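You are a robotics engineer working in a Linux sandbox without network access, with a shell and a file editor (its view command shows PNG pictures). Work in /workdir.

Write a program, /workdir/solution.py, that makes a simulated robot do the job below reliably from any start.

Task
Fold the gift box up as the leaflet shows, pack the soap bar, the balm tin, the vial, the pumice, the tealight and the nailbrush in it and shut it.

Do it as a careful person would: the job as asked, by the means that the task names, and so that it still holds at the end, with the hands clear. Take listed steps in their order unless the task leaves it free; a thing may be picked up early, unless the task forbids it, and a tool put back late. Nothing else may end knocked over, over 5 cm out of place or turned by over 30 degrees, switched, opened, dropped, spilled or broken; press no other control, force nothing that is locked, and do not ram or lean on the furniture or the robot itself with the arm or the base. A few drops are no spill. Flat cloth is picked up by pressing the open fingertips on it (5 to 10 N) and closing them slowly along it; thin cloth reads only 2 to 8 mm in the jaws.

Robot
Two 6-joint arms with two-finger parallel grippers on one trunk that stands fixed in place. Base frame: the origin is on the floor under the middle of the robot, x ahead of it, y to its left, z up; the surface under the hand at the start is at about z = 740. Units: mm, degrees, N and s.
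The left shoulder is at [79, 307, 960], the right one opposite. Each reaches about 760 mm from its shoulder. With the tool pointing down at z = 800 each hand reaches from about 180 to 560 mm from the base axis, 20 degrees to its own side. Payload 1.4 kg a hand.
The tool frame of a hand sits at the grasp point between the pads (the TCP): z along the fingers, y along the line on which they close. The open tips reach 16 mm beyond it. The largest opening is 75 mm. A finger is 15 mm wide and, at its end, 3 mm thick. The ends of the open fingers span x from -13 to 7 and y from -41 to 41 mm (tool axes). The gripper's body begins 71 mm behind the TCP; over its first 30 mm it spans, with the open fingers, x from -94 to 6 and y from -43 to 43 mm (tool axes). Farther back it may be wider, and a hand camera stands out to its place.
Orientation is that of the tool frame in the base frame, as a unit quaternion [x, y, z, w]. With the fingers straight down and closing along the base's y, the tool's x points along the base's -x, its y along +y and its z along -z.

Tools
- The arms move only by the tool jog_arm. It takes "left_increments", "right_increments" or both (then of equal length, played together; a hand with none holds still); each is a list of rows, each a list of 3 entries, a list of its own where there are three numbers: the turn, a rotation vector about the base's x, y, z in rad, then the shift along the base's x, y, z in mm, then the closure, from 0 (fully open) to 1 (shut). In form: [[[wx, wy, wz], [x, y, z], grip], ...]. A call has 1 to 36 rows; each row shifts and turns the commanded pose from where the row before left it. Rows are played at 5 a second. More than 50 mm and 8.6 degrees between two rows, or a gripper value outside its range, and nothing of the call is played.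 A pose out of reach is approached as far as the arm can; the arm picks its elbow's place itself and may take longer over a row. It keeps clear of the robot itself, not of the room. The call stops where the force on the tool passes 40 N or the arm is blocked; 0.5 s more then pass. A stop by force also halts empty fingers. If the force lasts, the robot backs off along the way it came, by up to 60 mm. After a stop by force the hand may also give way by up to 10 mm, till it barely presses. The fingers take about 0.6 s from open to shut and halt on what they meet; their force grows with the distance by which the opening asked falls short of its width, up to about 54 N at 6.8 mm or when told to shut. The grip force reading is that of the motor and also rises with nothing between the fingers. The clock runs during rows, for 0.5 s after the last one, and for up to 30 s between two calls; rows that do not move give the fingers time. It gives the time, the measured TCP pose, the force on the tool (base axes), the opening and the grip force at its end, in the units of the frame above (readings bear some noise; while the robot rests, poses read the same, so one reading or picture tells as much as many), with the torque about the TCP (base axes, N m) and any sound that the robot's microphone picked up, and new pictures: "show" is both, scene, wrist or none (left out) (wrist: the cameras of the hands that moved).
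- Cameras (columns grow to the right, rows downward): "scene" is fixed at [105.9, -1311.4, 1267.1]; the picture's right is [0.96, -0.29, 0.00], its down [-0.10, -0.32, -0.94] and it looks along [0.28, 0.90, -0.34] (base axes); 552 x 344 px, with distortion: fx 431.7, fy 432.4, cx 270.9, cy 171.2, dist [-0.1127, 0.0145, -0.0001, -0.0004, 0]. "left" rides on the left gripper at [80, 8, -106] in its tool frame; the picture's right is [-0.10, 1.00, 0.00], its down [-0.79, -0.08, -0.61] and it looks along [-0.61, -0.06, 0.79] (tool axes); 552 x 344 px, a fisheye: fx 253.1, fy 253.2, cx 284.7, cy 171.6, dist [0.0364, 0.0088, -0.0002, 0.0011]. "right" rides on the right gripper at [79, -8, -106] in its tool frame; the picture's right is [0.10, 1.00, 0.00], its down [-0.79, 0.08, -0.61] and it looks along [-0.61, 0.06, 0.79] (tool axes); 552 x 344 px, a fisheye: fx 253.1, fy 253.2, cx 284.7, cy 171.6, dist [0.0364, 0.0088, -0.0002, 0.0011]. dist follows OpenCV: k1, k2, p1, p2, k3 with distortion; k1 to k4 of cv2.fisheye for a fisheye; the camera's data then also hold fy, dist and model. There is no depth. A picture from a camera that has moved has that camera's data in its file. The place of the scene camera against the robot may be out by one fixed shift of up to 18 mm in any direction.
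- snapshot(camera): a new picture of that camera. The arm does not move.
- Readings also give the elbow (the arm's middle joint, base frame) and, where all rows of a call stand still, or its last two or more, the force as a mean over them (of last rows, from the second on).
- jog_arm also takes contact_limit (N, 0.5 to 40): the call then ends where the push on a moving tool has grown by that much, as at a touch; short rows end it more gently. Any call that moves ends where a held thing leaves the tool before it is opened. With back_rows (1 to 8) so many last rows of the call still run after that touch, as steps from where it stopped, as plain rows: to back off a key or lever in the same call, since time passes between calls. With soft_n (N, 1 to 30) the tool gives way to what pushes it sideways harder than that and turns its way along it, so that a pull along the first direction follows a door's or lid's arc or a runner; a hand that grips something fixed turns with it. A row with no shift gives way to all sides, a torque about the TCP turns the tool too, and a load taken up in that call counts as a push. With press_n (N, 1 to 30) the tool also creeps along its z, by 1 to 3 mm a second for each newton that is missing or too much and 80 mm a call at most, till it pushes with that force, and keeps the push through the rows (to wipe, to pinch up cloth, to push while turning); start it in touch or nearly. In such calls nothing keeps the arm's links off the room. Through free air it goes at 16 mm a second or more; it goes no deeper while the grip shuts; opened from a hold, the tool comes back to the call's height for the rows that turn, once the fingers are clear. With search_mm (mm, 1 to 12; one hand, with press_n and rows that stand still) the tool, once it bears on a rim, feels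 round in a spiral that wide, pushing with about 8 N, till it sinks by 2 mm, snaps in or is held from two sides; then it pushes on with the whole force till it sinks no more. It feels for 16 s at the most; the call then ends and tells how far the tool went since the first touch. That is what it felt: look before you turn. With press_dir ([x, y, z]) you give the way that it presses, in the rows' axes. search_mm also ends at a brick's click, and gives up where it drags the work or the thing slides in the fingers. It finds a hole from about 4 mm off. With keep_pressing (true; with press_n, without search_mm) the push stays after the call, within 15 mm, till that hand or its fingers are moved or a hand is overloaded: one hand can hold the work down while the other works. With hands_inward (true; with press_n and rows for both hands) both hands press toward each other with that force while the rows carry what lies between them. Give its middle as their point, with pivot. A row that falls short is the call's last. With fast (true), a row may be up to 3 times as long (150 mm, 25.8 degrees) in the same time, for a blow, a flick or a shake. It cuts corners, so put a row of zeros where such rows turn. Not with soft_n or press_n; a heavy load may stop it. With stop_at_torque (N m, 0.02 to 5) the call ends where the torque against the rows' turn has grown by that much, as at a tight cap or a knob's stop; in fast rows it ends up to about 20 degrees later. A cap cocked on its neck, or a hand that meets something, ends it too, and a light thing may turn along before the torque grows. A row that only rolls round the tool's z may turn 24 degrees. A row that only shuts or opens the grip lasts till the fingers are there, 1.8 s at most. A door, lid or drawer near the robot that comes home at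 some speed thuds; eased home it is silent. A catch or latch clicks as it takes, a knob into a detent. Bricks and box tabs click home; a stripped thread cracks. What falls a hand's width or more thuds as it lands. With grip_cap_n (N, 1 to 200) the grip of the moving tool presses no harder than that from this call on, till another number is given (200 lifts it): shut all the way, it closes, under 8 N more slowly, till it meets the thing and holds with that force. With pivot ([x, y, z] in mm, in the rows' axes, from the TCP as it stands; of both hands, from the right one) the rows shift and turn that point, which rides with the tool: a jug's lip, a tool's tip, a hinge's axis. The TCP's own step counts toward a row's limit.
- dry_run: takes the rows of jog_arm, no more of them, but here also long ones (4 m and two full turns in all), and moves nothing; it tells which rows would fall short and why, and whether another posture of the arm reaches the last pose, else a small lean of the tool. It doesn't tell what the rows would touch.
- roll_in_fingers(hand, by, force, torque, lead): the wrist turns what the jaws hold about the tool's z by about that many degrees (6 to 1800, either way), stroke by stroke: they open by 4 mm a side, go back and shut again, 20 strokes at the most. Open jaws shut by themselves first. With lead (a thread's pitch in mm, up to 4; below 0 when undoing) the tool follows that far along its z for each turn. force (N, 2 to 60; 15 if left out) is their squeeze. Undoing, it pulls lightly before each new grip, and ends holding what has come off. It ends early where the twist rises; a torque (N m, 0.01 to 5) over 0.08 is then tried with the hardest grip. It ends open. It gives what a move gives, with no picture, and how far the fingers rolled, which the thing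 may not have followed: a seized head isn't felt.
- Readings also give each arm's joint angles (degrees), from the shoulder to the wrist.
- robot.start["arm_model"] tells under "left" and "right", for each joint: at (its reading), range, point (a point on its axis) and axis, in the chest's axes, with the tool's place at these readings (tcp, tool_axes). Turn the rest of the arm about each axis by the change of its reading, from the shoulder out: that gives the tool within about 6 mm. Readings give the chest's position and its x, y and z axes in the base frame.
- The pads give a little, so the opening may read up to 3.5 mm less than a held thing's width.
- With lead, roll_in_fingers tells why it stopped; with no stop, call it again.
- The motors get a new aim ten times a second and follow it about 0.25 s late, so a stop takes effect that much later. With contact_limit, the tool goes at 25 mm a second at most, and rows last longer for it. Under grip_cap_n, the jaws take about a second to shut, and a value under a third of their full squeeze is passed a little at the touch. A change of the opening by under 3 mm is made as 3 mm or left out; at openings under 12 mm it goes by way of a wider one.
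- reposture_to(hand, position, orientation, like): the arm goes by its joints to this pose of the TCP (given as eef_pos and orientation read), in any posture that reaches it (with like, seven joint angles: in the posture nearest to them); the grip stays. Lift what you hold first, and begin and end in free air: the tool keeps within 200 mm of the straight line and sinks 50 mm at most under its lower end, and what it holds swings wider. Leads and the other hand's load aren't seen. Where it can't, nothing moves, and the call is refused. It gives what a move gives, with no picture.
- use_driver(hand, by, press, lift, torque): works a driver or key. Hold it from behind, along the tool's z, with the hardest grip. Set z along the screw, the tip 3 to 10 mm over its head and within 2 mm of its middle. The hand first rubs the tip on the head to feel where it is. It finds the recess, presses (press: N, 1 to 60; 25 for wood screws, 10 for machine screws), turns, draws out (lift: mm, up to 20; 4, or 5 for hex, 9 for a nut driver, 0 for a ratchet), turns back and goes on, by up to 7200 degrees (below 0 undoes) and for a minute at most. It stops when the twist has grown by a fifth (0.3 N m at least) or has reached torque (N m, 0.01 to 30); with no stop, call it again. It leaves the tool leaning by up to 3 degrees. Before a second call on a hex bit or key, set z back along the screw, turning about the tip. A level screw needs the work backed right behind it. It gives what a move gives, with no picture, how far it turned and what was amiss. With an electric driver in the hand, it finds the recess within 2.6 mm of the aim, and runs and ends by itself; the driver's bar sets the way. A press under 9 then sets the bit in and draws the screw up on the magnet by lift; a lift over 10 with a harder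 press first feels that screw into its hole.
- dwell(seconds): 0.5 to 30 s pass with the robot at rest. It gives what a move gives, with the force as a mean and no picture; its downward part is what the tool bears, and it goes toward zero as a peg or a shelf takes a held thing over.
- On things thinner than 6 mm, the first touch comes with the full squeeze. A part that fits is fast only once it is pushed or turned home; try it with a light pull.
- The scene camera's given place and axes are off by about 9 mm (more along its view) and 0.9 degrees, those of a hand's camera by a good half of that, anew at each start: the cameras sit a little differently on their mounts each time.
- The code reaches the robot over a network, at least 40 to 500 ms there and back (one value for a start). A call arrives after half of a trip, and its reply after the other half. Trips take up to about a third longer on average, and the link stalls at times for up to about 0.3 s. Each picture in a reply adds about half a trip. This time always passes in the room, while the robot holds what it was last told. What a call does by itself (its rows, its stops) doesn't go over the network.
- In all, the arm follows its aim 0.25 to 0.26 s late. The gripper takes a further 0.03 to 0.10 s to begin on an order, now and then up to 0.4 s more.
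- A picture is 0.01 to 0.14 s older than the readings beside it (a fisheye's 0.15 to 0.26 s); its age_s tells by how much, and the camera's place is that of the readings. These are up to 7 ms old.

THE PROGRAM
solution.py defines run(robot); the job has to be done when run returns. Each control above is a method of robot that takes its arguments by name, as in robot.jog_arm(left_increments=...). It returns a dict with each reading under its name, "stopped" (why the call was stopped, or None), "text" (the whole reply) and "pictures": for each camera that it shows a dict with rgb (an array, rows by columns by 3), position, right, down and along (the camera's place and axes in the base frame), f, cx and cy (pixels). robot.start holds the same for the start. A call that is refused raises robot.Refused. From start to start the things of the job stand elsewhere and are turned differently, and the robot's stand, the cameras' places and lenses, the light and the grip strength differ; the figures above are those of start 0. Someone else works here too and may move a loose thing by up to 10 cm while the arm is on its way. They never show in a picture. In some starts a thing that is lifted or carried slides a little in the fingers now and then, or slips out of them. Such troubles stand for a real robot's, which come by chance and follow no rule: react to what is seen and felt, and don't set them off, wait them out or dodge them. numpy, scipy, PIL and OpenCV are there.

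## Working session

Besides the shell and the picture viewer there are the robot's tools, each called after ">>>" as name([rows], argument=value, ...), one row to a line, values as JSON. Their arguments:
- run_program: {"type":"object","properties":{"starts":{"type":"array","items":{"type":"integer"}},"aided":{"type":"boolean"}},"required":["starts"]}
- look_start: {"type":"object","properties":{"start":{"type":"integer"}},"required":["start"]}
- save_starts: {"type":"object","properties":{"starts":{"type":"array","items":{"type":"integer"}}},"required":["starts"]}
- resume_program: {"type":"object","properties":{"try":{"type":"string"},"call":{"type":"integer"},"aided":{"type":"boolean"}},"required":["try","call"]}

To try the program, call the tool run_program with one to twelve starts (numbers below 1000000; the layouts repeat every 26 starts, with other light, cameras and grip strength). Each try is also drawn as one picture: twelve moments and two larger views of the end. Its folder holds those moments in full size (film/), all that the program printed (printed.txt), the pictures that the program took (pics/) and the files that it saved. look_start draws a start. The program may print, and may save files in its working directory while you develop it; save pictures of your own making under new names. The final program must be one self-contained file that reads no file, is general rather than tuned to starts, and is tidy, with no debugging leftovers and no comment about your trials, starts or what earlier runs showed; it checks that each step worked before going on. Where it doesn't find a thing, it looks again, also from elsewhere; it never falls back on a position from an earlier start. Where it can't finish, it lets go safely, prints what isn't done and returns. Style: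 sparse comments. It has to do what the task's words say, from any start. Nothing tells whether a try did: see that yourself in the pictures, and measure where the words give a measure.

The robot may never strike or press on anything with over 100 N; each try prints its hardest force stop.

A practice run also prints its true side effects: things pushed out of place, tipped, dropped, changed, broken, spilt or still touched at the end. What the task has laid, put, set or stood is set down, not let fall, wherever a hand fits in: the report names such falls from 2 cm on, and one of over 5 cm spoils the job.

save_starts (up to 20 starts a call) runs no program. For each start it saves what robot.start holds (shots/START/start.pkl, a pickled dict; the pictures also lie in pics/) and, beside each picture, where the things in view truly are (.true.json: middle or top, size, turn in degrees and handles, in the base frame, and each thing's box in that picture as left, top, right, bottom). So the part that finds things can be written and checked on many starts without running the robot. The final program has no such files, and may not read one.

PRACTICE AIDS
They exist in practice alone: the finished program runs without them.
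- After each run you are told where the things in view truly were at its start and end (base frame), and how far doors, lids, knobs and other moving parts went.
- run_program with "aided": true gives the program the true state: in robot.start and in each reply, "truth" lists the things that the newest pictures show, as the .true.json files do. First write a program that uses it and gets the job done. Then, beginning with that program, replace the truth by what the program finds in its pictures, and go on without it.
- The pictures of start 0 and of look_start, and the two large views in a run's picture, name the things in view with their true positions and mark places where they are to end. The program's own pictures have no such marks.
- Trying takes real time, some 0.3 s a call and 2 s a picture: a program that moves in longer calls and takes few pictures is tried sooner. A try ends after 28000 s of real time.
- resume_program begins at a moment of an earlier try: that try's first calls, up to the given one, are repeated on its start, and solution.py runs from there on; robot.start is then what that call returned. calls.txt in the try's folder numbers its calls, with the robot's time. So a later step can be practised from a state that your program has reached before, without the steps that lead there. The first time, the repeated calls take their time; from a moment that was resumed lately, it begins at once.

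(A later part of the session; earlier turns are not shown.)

```bash
cd /workdir; ls; ls runs | tail -5; wc -l src/*.py dev/*.py; cat src/a_geom.py src/b_arm.py src/c_box.py
```

```text
dev
pics
runs
shots
solution.py
src
start0
tmp
016_start1
017_start1
018_start1
019_start1
020_start1
   119 src/a_geom.py
   107 src/b_arm.py
    72 src/c_box.py
   179 src/d_see.py
   142 src/e_cell.py
   244 src/f_moves.py
   151 src/g_fold.py
     7 dev/build.py
    44 dev/cam.py
    98 dev/devtools.py
     1 dev/e0.py
    25 dev/e1.py
    31 dev/e2.py
    26 dev/e3.py
    18 dev/e4.py
    35 dev/e5.py
    65 dev/flatfit.py
     7 dev/g1.py
    31 dev/ghost.py
    45 dev/kin.py
    36 dev/lay.py
  1014 dev/lib.py
    13 dev/mont.py
    52 dev/rig.py
    20 dev/t1.py
    21 dev/t10.py
    15 dev/t11.py
    17 dev/t2.py
    50 dev/t3.py
    41 dev/t4.py
    26 dev/t5.py
    22 dev/t6.py
    56 dev/t7.py
    41 dev/t8.py
    15 dev/t9.py
    16 dev/truth.py
  2902 total
from collections import namedtuple
from itertools import islice

import cv2
import numpy as np
from scipy import ndimage
from scipy.spatial.transform import Rotation

# ---------------------------------------------------------------- geometry

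TABLE = 740.0
DOWN = np.diag([-1.0, 1.0, -1.0])
HANDS = ("left", "right")


class Trouble(Exception):
    """A step that could not be done."""


def vec(*a):
    return np.array(a, float)


def unit(v):
    return v / (np.linalg.norm(v, axis=-1, keepdims=True) + 1e-12)


def skew(a):
    return np.array([[0, -a[2], a[1]], [a[2], 0, -a[0]], [-a[1], a[0], 0]])


def turn(axis, deg):
    k, t = skew(axis), np.radians(deg)
    return np.eye(3) + np.sin(t) * k + (1 - np.cos(t)) * k @ k


def spin(v):
    """Rotation matrix of a rotation vector in degrees."""
    n = np.linalg.norm(v)
    return turn(v / n, n) if n > 1e-9 else np.eye(3)


def spin_of(R):
    return np.degrees(Rotation.from_matrix(R).as_rotvec())


def rx(deg):
    return turn((1, 0, 0), deg)


def ry(deg):
    return turn((0, 1, 0), deg)


def rz(deg):
    return turn((0, 0, 1), deg)


def sin(deg):
    return np.sin(np.radians(deg))


def cos(deg):
    return np.cos(np.radians(deg))


def heading(v):
    return np.degrees(np.arctan2(v[1], v[0]))


def wrap(deg, period=360):
    return (deg + period / 2) % period - period / 2


def slopes(f, x, step=1e-3):
    y = f(x)
    return np.array([(f(x + step * e) - y) / step for e in np.eye(len(x))]).T


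def sample(img, uv):
    return ndimage.map_coordinates(img, [uv[..., 1], uv[..., 0]], order=1, mode="nearest")


class Picture:
    """One picture with its lens; points are given in the camera's axes."""

    def __init__(self, data):
        self.rgb = np.asarray(data["rgb"]).astype(np.float32)
        self.fisheye = data.get("model") == "fisheye"
        self.k = np.asarray(data.get("dist", np.zeros(5)), float)
        self.f = vec(data["f"], data.get("fy", data["f"]))
        self.c = vec(data["cx"], data["cy"])
        self.place = np.array(data["position"], float)
        self.axes = Rotation.from_matrix(np.array([data["right"], data["down"], data["along"]]).T).as_matrix()
        self.size = vec(*self.rgb.shape[1::-1])

    def stretch(self, t):
        k = self.k
        if self.fisheye:
            return 1 + t ** 2 * (k[0] + t ** 2 * (k[1] + t ** 2 * (k[2] + t ** 2 * k[3])))
        return 1 + t ** 2 * (k[0] + t ** 2 * k[1])

    def pixels(self, X):
        r = np.hypot(X[..., 0], X[..., 1]) + 1e-9
        t = np.arctan2(r, X[..., 2]) if self.fisheye else np.minimum(r / np.maximum(X[..., 2], 1e-3), 1.5)
        return X[..., :2] * (t * self.stretch(t) / r)[..., None] * self.f + self.c

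    def rays(self, uv):
        xy = (np.asarray(uv, float) - self.c) / self.f
        r = np.linalg.norm(xy, axis=-1, keepdims=True) + 1e-9
        t = r
        for _ in range(12):
            t = r / self.stretch(t)
        t = t if self.fisheye else np.arctan(t)
        return np.concatenate([xy / r * np.sin(t), np.cos(t)], axis=-1)

    def holds(self, uv, rim=4):
        inside = np.all((uv > rim) & (uv < self.size - 1 - rim), axis=-1)
        return inside & (np.linalg.norm(uv - self.c, axis=-1) < 285 - rim) if self.fisheye else inside


# ---------------------------------------------------------------- arms

WORK = vec(380, 0, TABLE)
# What differs between an arm's readings and its true pose: joint zeros, sag of the wrist,
# turn and shift of its foot, turn and shift of its camera.
ARM_SPREAD = np.r_[0.5, 1.2, 1.2, 3.5, 1.5, 3.0, 0.1, 0.2, [0.9] * 3, [9.0] * 3, [0.4] * 3, [6.0] * 3]
BACKLASH = vec(0.1, 0, 0, 0, 0.07, 0.04)
FRICTION = vec(0.15, 0.3, 0.25, 0.25, 0.28, 0.2)
STIFFNESS = vec(80, 80, 80, 10, 10, 10)


class Arm:
    def __init__(self, name, start):
        model, chest = start["arm_model"][name], np.array(start["chest position"])
        self.name, self.side = name, 1 if name == "left" else -1
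        self.used = [i for i, a in enumerate(model["axis"]) if np.linalg.norm(a) > 0.5]
        self.zero = np.array(model["at"])[self.used]
        self.low, self.high = np.array(model["range"])[self.used].T
        self.points = np.array(model["point"])[self.used] + chest
        self.axes = unit(np.array(model["axis"])[self.used])
        self.p0 = np.array(start[name + "_eef_pos"], float)
        self.R0 = Rotation.from_matrix(np.array(model["tool_axes"]).T).as_matrix()
        self.cross = [(skew(a), skew(a) @ skew(a)) for a in self.axes]
        along = unit(vec(-0.6093, -0.0596 * self.side, 0.7907))
        right = unit(np.cross(np.cross(along, vec(-0.0975 * self.side, 0.9952, 0)), along))
        self.mount = vec(79.7, 7.8 * self.side, -106.5), np.array([right, np.cross(along, right), along]).T
        self.errors = np.zeros(len(ARM_SPREAD))
        self.q, self.trend = self.zero.copy(), np.zeros(6)
        self.goal, self.trim, self.bias = self.q.copy(), np.zeros(6), np.zeros(6)
        self.sent = self.chain(self.q)[:2]
        self.grip, self.width = 0.0, 75.0

    def chain(self, q):
        """Tool pose, joint points and joint axes as the readings have them."""
        R, t, points, axes = np.eye(3), np.zeros(3), np.zeros((6, 3)), np.zeros((6, 3))
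        angles = np.radians(q - self.zero)
        for j, (k, kk) in enumerate(self.cross):
            points[j], axes[j] = R @ self.points[j] + t, R @ self.axes[j]
            R = R @ (np.eye(3) + np.sin(angles[j]) * k + (1 - np.cos(angles[j])) * kk)
            t = points[j] - R @ self.points[j]
        return R @ self.p0 + t, R @ self.R0, points, axes

    def true_chain(self, q, errors=None):
        e = self.errors if errors is None else errors
        p, R, points, axes = self.chain(q)
        lever = p + R @ (-40, 0, -100) - points[3:5]
        load = 0.011 * (lever[:, 0] * axes[3:5, 1] - lever[:, 1] * axes[3:5, 0])
        q = q + e[:6]
        q[3:5] += (0.2 + e[6:8]) * load
        p, R, points, axes = self.chain(q)
        Q = spin(e[8:11])
        shift = WORK - Q @ WORK + e[11:14]
        return Q @ p + shift, Q @ R, points @ Q.T + shift, axes @ Q.T

    def pose(self, errors=None):
        return self.true_chain(self.q - BACKLASH * self.trend, errors)[:2]

    def camera_on_tool(self, e):
        return self.mount[0] + e[3:], spin(e[:3]) @ self.mount[1]

    def camera(self, errors=None):
        e = self.errors if errors is None else errors
        (p, R), (mp, mR) = self.pose(e), self.camera_on_tool(e[14:])
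        return p + R @ mp, R @ mR

    def room(self, q):
        return min((q - self.low).min(), (self.high - q).min(), q[2] - 24, 65 - abs(q[4] - 90))

    def solve(self, p, R, q=None, chain=None):
        """Joint angles for a true pose and their least distance from a limit (below 0: no reach)."""
        if q is None:
            out = heading(p - self.points[0])
            roll = wrap(heading(-R[:, 0]) - out)
            q = vec(out * self.axes[0][2], 30, 95, 35, 90, 0)
            q[5] = np.clip(roll * np.sign(self.chain(q)[3][5, 2]), -110, 110)
        for _ in range(30):
            pp, RR, points, axes = (chain or self.true_chain)(q)
            miss = np.r_[p - pp, 3.5 * spin_of(R @ RR.T)]
            if miss @ miss < 0.01:
                return q, self.room(q)
            J = np.vstack([np.radians(np.cross(axes, pp - points)).T, 3.5 * axes.T])
            step = J.T @ np.linalg.solve(J @ J.T + 0.01 * np.eye(6), miss)
            q = q + step * min(1, 25 / np.abs(step).max())
        return q, -100.0

    def strain(self, q, point, push):
        """How far the joints' aims must lead for a point of the tool to push with that force."""
        p, R, points, axes = self.true_chain(q)
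        return np.degrees(np.cross(axes, p + R @ point - points) @ push / 1000 / STIFFNESS)

    def pushing(self, point):
        """The force that the joints' lag tells at a point of the tool."""
        p, R, points, axes = self.true_chain(self.q)
        torque = np.radians(self.goal + self.bias + self.trim - FRICTION * self.trend - self.q) * STIFFNESS
        weight = 1 / (FRICTION * STIFFNESS)
        return np.linalg.lstsq(weight[:, None] * np.cross(axes, p + R @ point - points) / 1000, weight * torque, rcond=None)[0]

    def read(self, reply):
        q = np.array(reply[self.name + "_joint angles"], float)[self.used]
        p, _, points, axes = self.chain(q)
        J = np.radians(np.cross(axes, p - points)).T
        q = q + J.T @ np.linalg.solve(J @ J.T + 25 * np.eye(3), np.array(reply[self.name + "_eef_pos"]) - p)
        self.trend = np.clip(self.trend + (q - self.q) / 0.15, -1, 1)
        self.q, self.width = q, reply[self.name + "_grip_width"]
        self.force = np.array(reply.get(self.name + "_mean force", reply[self.name + "_contact_force"]), float)


# ---------------------------------------------------------------- the box
# Box frame: origin on the table under the middle of the floor, u toward the lid, v to the left.

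CARD = 3.0


def mirrored(half):
    return half + [(u, -v) for u, v in half[::-1]]


def make_panels():
    """name: (parent, point on the crease, axis that folds it up, outline when flat)."""
    panels = {
        "floor": (None, (0, 0), (1, 0), mirrored([(-76.6, 106.4), (76.6, 106.4)])),
        "front": ("floor", (-76.6, 0), (0, 1), mirrored([(-125.7, 108.3), (-76.6, 108.3)])),
        "top": ("front", (-125.7, 0), (0, 1), mirrored([(-132.4, 104), (-125.7, 104)])),
        "inner": ("top", (-132.4, 0), (0, 1), mirrored(
            [(-180.5, 41), (-183.4, 43), (-183.4, 74), (-180.5, 76), (-180.5, 101.2), (-132.4, 104)])),
        "back": ("floor", (76.6, 0), (0, -1), mirrored([(76.6, 106.4), (126, 106.4)])),
        "lid": ("back", (126, 0), (0, -1), mirrored([(126, 101.7), (269.5, 101.7)])),
        "flap": ("lid", (269.5, 0), (0, -1), mirrored([(269.5, 97.2), (310.7, 85)])),
    }
    for s, tag in ((1, "L"), (-1, "R")):
        for name, parent, point, axis, outline in (
            ("side", "floor", (0, 106.4), (s, 0), [(-73.2, 106.4), (-73.2, 155.8), (73.2, 155.8), (73.2, 106.4)]),
            ("fear", "side" + tag, (-73.2, 0), (0, 1),
             [(-133.6, 109.7), (-133.6, 144), (-113.7, 153.9), (-73.2, 153.9), (-73.2, 109.7)]),
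            ("bear", "side" + tag, (73.2, 0), (0, -1),
             [(73.2, 109.7), (73.2, 153.8), (111, 153.8), (131, 143.7), (131, 109.7)]),
            ("wing", "lid", (0, 101.7), (s, 0),
             [(133.5, 101.7), (134.3, 107.4), (140.4, 118.7), (152.1, 128.6), (165.7, 136.7), (179, 142.9),
              (247.8, 142.9), (263.6, 101.7)]),
        ):
            panels[name + tag] = (parent, (point[0], s * point[1]), axis, [(u, s * v) for u, v in outline][::s])
    return {n: (p, vec(*pt, CARD / 2), vec(*ax, 0), np.array(o, float)) for n, (p, pt, ax, o) in panels.items()}


PANELS = make_panels()
CREASES = list(PANELS)[1:]


def fold_frames(angles):
    """For each panel the (R, t) that takes its flat place to its folded one."""
    frames = {"floor": (np.eye(3), np.zeros(3))}
    for name in CREASES:
        parent, point, axis, _ = PANELS[name]
        (R, t), Q = frames[parent], turn(axis, angles[name])
        frames[name] = R @ Q, t + R @ (point - Q @ point)
    return frames


def on_panel(angles, name, u, v, w=CARD / 2):
    R, t = fold_frames(angles)[name]
    return R @ vec(u, v, w) + t


def hull_lines(outline):
    hull = cv2.convexHull(outline.astype(np.float32))[:, 0].astype(float)
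    along = unit(np.roll(hull, -1, 0) - hull)
    out = np.c_[along[:, 1], -along[:, 0]]
    return out, (hull * out).sum(1)


HULLS = {name: hull_lines(panel[3]) for name, panel in PANELS.items()}


def outside(name, uv):
    """How far flat points lie outside a panel's hull."""
    out, reach = HULLS[name]
    return (uv @ out.T - reach).max(-1)
```

```bash
cd /workdir; cat src/d_see.py src/e_cell.py
```

```text
# ---------------------------------------------------------------- seeing the box


def make_rim():
    """Points along the card's cut edges: panel, flat place, outward direction."""
    rim = []
    for name, (_, _, _, outline) in PANELS.items():
        centre = outline.mean(0)
        for a, b in zip(outline, np.roll(outline, -1, 0)):
            length = np.linalg.norm(b - a)
            if length < 8:
                continue
            out = vec(a[1] - b[1], b[0] - a[0]) / length
            out *= np.sign(out @ (a - centre))
            for t in np.linspace(3 / length, 1 - 3 / length, max(2, int(length / 5))):
                p = a + t * (b - a)
                joined = any(outside(n, p + 0.5 * out) < 0 for n in PANELS if n != name)
                rim.append((list(PANELS).index(name), *p, *out, joined))
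    return np.array(rim)


RIM = make_rim()


def hits(frames, eye, rays):
    """Distance along each ray to each panel (inf where it passes)."""
    far = np.full((len(PANELS), len(rays)), np.inf)
    for k, name in enumerate(PANELS):
        R, t = frames[name]
        o, d = (eye - t) @ R, rays @ R
        s = (CARD / 2 - o[2]) / np.where(np.abs(d[:, 2]) < 1e-6, 1e-6, d[:, 2])
        ok = (s > 0) & (outside(name, o[:2] + s[:, None] * d[:, :2]) < 0.5)
        far[k, ok] = s[ok]
    return far


def tints(rgb):
    level = rgb.mean(-1) + 20
    r, g, b = np.moveaxis(rgb, -1, 0)
    return (r - g) / level, (b - g) / level


def is_card(rgb):
    red, blue = tints(rgb)
    return (red > 0.012) & (blue > -0.3 * red - 0.035) & (blue < red + 0.03) & (rgb.max(-1) > 105)


def is_table(rgb):
    red, blue = tints(rgb)
    return (blue - red > 0.13) & (red < -0.04) & (rgb.max(-1) > 60)


def best_step(profile, allowed, s):
    """Where along each profile the allowed fall is steepest, and how steep."""
    fall = profile[:, 4:-8] - profile[:, 8:-4]
    j = np.where(allowed, fall, 0).argmax(1)
    i, k = np.arange(len(j)), np.clip(j, 1, fall.shape[1] - 2)
    a, b, c = fall[i, k - 1], fall[i, k], fall[i, k + 1]
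    part = np.clip(0.5 * (a - c) / np.minimum(a - 2 * b + c, -1e-6), -1, 1)
    return s[6:-6][k] + 0.5 * part, np.where(allowed[i, j] & (j == k), b, 0)


def rim_points(frames, chosen, face=0.0):
    R = np.array([frames[n][0] for n in PANELS])[chosen[:, 0].astype(int)]
    t = np.array([frames[n][1] for n in PANELS])[chosen[:, 0].astype(int)]
    flat = np.c_[chosen[:, 1:3], CARD / 2 + face + np.zeros(len(chosen))]
    return np.einsum("nij,nj->ni", R, flat) + t, R


def find_rim(pic, eye, axes, angles, reach):
    """Match the box's outline against the table; eye and axes are the camera's, in the box frame."""
    frames = fold_frames(angles)
    P, R = rim_points(frames, RIM)
    out = np.einsum("nij,nj->ni", R[:, :, :2], RIM[:, 3:5])
    along = np.cross(R[:, :, 2], out)
    away = unit(np.cross(along, P - eye))
    away *= np.sign((away * out).sum(1) + 1e-9)[:, None]
    face = CARD / 2 * np.sign((away * R[:, :, 2]).sum(1))
    P = P + face[:, None] * R[:, :, 2]
    dist = np.linalg.norm(P - eye, axis=1)
    uv = pic.pixels((P - eye) @ axes)
    clear = np.isinf(hits(frames, eye, unit(P + away * (1 + 0.008 * dist[:, None]) - eye)).min(0))
    keep = clear & pic.holds(uv) & (((P - eye) @ axes)[:, 2] > 10)
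    P, uv, along, away = P[keep], uv[keep], along[keep], away[keep]
    t = unit(pic.pixels((P + along - eye) @ axes) - uv)
    n = np.c_[-t[:, 1], t[:, 0]]
    n *= np.sign(((pic.pixels((P + away - eye) @ axes) - uv) * n).sum(1))[:, None]
    s = np.arange(-reach - 3, reach + 3.01, 0.5)
    line = uv[:, None] + s[:, None] * n[:, None]
    rgb = np.stack([sum(sample(pic.rgb[..., c], line + k * t[:, None]) for k in (-1, 1)) / 2 for c in range(3)], -1)
    allowed = is_card(rgb[:, :-12]) & is_table(rgb[:, 12:])
    shift, steep = best_step(rgb[..., 0] - 0.7 * rgb[..., 2], allowed, s)
    found = uv + shift[:, None] * n
    good = (steep > 8) & pic.holds(found)
    backed = is_card(rgb[:, 0]) | is_table(rgb[:, -1])
    return RIM[keep][good], face[keep][good], found[good], n[good], RIM[keep][backed, 0]


def fit_box(pic, eye, axes, cover, angles, loose):
    """Fit the camera's pose in the box frame (prior covariance cover) and the loose creases (name: spread)."""
    names = list(loose)
    prior = np.zeros((6 + len(names),) * 2)
    prior[:6, :6] = np.linalg.inv(cover)
    prior[6:, 6:] = np.diag([loose[n] ** -2.0 for n in names])
    x, info = np.zeros(len(prior)), prior

    def state(x):
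        return eye + x[3:6], spin(x[:3]) @ axes, {**angles, **{n: angles[n] + d for n, d in zip(names, x[6:])}}

    spread = np.sqrt(np.trace(cover[3:, 3:])) * pic.f[0] / np.linalg.norm(eye) + 5 * np.sqrt(np.trace(cover[:3, :3]))
    reach = float(np.clip(1.5 * spread + max([0, *loose.values()]), 6, 45))
    for reach in [round(reach * 0.6 ** k) for k in range(6) if reach * 0.6 ** k > 3.5] + [3, 3]:
        rim, face, found, n, tried = find_rim(pic, *state(x), reach)
        if len(rim) < 10:
            return None

        def miss(x):
            e, A, a = state(x)
            return ((pic.pixels((rim_points(fold_frames(a), rim, face)[0] - e) @ A) - found) * n).sum(1)

        J = slopes(miss, x)
        for _ in range(3):
            r = miss(x)
            w = 1 / (1 + (6 * r / reach) ** 2) / (reach / 3) ** 2
            info = J.T @ (w[:, None] * J) + prior
            x = x - np.linalg.solve(info, J.T @ (w * r) + prior @ x)
    close = np.abs(miss(x)) < 1.2
    after = np.linalg.inv(info)
    return dict(x=x[:6], cover=after[:6, :6], angles=state(x)[2], count=close.sum(), share=close.sum() / len(tried),
                spread=dict(zip(names, np.sqrt(np.diag(after)[6:]))), state=state(x), found=found[close],
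                seen={name: int((rim[close, 0] == k).sum()) for k, name in enumerate(PANELS)})


def make_finger_rim():
    """Outline of an open finger as its own camera sees it: place, direction, way out in the picture."""
    rim = []
    for s in (1, -1):
        for a, b, count, out in (((7, 40.6, 14), (7, 45.8, -14), 9, (s, 0)), ((7, 50.3, -24), (7, 63.1, -55), 8, (s, 0)),
                                 ((7, 38.4, 14.5), (7, 38.9, 14.5), 2, (0, -1)), ((3, 38.3, 16), (-6, 38.3, 16), 3, (-s, 0)),
                                 ((-11, 38.65, 13), (-40, 40.5, -17), 8, (-s, 0))):
            a, b = vec(*a) * (1, s, 1), vec(*b) * (1, s, 1)
            rim += [np.r_[a + t * (b - a), unit(b - a), out] for t in np.linspace(0, 1, count)]
    return np.array(rim)


FINGER_RIM = make_finger_rim()


def fit_fingers(pic, arm):
    """How the hand's camera sits, from the open fingers: (values, information) or None."""
    def pixels(x, P):
        p, R = arm.camera_on_tool(x)
        return pic.pixels((P - p) @ R)

    P, bright = FINGER_RIM[:, :3], pic.rgb.max(-1)
    x, prior = np.zeros(6), np.diag(ARM_SPREAD[14:] ** -2.0)
    for reach in (16, 10, 6, 3, 3, 2):
        uv = pixels(x, P)
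        t = unit(pixels(x, P + FINGER_RIM[:, 3:6]) - uv)
        n = np.c_[-t[:, 1], t[:, 0]]
        n *= np.sign((n * FINGER_RIM[:, 6:]).sum(1))[:, None]
        s = np.arange(-reach - 3, reach + 3.01, 0.5)
        v = sample(bright, uv[:, None] + s[:, None] * n[:, None])
        shift, steep = best_step(-v, (v[:, :-12] < 125) & (v[:, 12:] > v[:, :-12] + 35), s)
        good = steep > 15
        found = uv + shift[:, None] * n

        def miss(x):
            return ((pixels(x, P) - found) * n).sum(1)[good]

        J = slopes(miss, x)
        for _ in range(4):
            r = miss(x)
            w = 1 / (1 + (4 * r / reach) ** 2) / (reach / 3) ** 2
            info = J.T @ (w[:, None] * J)
            x = x - np.linalg.solve(info + prior, J.T @ (w * r) + prior @ x)
    return (x, info + prior) if (np.abs(miss(x)) < 1).sum() > 40 else None


# ---------------------------------------------------------------- robot and belief

TIP = vec(-0.5, 0, 16)
# A point of the tool at a place in the box frame, with the tool's axes, its closure, its push and the creases' angles then.
Aim = namedtuple("Aim", "at R point grip push shape", defaults=(TIP, None, np.zeros(3), None))
ONE_VIEW = np.diag(np.r_[[0.15] * 3, [0.7] * 3] ** 2)


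class Cell:
    """The two arms, and a Gaussian belief about their errors and the box's place."""

    def __init__(self, robot):
        self.robot, self.reply = robot, robot.start
        self.arms = {h: Arm(h, robot.start) for h in HANDS}
        self.left, self.right = self.arms["left"], self.arms["right"]
        for arm in self.arms.values():
            arm.read(robot.start)
        self.box = vec(0, 0, 0)
        self.angles = dict.fromkeys(CREASES, 0.0)
        self.cover = np.diag(np.r_[ARM_SPREAD, ARM_SPREAD, 12, 12, 3] ** 2)
        self.sounds = []

    def other(self, arm):
        return self.right if arm is self.left else self.left

    def part(self, arm):
        return np.arange(len(ARM_SPREAD)) + (0 if arm is self.left else len(ARM_SPREAD))

    def to_world(self, p, R=np.eye(3)):
        B = rz(self.box[2])
        return B @ p + vec(*self.box[:2], TABLE), B @ R

    def to_box(self, p, R=np.eye(3), box=None):
        box = self.box if box is None else box
        B = rz(-box[2])
        return B @ (p - vec(*box[:2], TABLE)), B @ R

    def correct(self, index, H, cover, x, after):
        """Take in a fit that moved H @ state (prior covariance cover) by x and left the covariance after."""
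        gain = self.cover[:, index] @ H.T @ np.linalg.inv(cover)
        step = gain @ x
        self.cover = self.cover - gain @ (cover - after) @ gain.T
        for arm in self.arms.values():
            arm.errors = arm.errors + step[self.part(arm)]
        self.box = self.box + step[-3:]

    def learn_mount(self, arm, pic):
        fit = fit_fingers(pic, arm)
        if fit:
            index = self.part(arm)[14:]
            cover = self.cover[np.ix_(index, index)]
            H, noise = np.eye(6), np.linalg.inv(fit[1]) + np.diag([0.05] * 3 + [0.3] * 3) ** 2
            K = cover @ np.linalg.inv(cover + noise)
            self.correct(index, H, cover, K @ (fit[0] - arm.errors[14:]), cover - K @ cover)
        return fit is not None

    def may_have_moved(self, mm, deg):
        self.cover[-3:, -3:] += np.diag([mm, mm, deg]) ** 2

    def see_box(self, arm, pic, loose=None):
        """Update the belief from a hand picture; None if the box is not as expected."""
        index = np.r_[self.part(arm), -3, -2, -1]
        x0 = np.r_[arm.errors, self.box]
        eye, axes = self.to_box(*arm.camera())

        def view(x):
            e, A = self.to_box(*arm.camera(x[:-3]), x[-3:])
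            return np.r_[spin_of(A @ axes.T), e - eye]

        H = slopes(view, x0)
        cover = H @ self.cover[np.ix_(index, index)] @ H.T + ONE_VIEW
        fit = fit_box(pic, eye, axes, cover, self.angles, loose or {})
        self.last_fit = fit
        if not fit or fit["count"] < 30 or fit["share"] < 0.45 or fit["x"] @ np.linalg.solve(cover, fit["x"]) > 45:
            return None
        self.correct(index, H, cover, fit["x"], fit["cover"])
        self.angles = fit["angles"]
        return fit

    def take(self, reply):
        self.reply = reply
        for arm in self.arms.values():
            arm.read(reply)
            if reply["stopped"] or any(k.startswith(arm.name + " hand out of reach") for k in reply):
                arm.goal, arm.trim, arm.bias, arm.sent = arm.q.copy(), np.zeros(6), np.zeros(6), arm.chain(arm.q)[:2]
        return reply

    def play(self, tracks, rest=0, show=None, **options):
        """Play joint tracks {arm: [(q, grip, bias), ...]} together, one entry a row."""
        count = max(len(t) for t in tracks.values()) + rest
        for first in range(0, count, 36):
            call = dict(options)
            for arm, track in tracks.items():
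                rows = []
                for k in range(first, min(count, first + 36)):
                    q, arm.grip, arm.bias = track[min(k, len(track) - 1)] if track else (arm.goal, arm.grip, arm.bias)
                    arm.trim = np.clip(arm.trim + q - arm.goal, np.minimum(arm.trim, -FRICTION), np.maximum(arm.trim, FRICTION))
                    arm.goal = q
                    p, R = arm.chain(q + arm.trim + arm.bias)[:2]
                    rows.append([np.radians(spin_of(R @ arm.sent[1].T)).tolist(), (p - arm.sent[0]).tolist(), float(arm.grip)])
                    arm.sent = p, R
                call[arm.name + "_increments"] = rows
            if show and first + 36 >= count:
                call["show"] = show
            reply = self.take(self.robot.jog_arm(**call))
            if reply["stopped"]:
                break
        return reply

    def joints(self, arm, aim, near=None):
        q, room = arm.solve(*self.to_world(aim.at - aim.R @ aim.point, aim.R), near)
        if room < 1:
            raise Trouble(f"the {arm.name} hand cannot reach {aim.at.round()} of the box")
        return q

    def sweep(self, arm, aims, step=30.0, start=None):
        """Joint track along straight lines through aims."""
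        q, grip, bias = start or (arm.goal, arm.grip, arm.bias)
        track = []
        for aim in aims:
            p, R = self.to_box(*arm.true_chain(q)[:2])
            p, w, grip0, bias0 = p + R @ aim.point, spin_of(aim.R @ R.T), grip, bias
            grip = grip if aim.grip is None else aim.grip
            bias = arm.strain(self.joints(arm, aim, q), aim.point, rz(self.box[2]) @ aim.push)
            size = np.linalg.norm(aim.at - p) / step, np.linalg.norm(w) / min(6.0, step), np.abs(bias - bias0).max() / 1.5
            count = int(max(size)) + 1
            for t in np.arange(1, count + 1) / count:
                q = self.joints(arm, aim._replace(at=p + t * (aim.at - p), R=spin(t * w) @ R), q)
                track.append((q, grip0 + t * (grip - grip0), bias0 + t * (bias - bias0)))
        return track

    def settle(self, *arms, within=1.2):
        """Work off what the soft joints leave between goal and reading."""
        for _ in range(3):
            off = [a for a in arms if np.linalg.norm(a.chain(a.q)[0] - a.chain(a.goal)[0]) > within]
            if not off:
                break
            for arm in off:
                arm.trim = np.clip(arm.trim + 0.9 * (arm.goal - arm.q), -2, 2)
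            self.play({arm: [] for arm in off}, rest=1)
```

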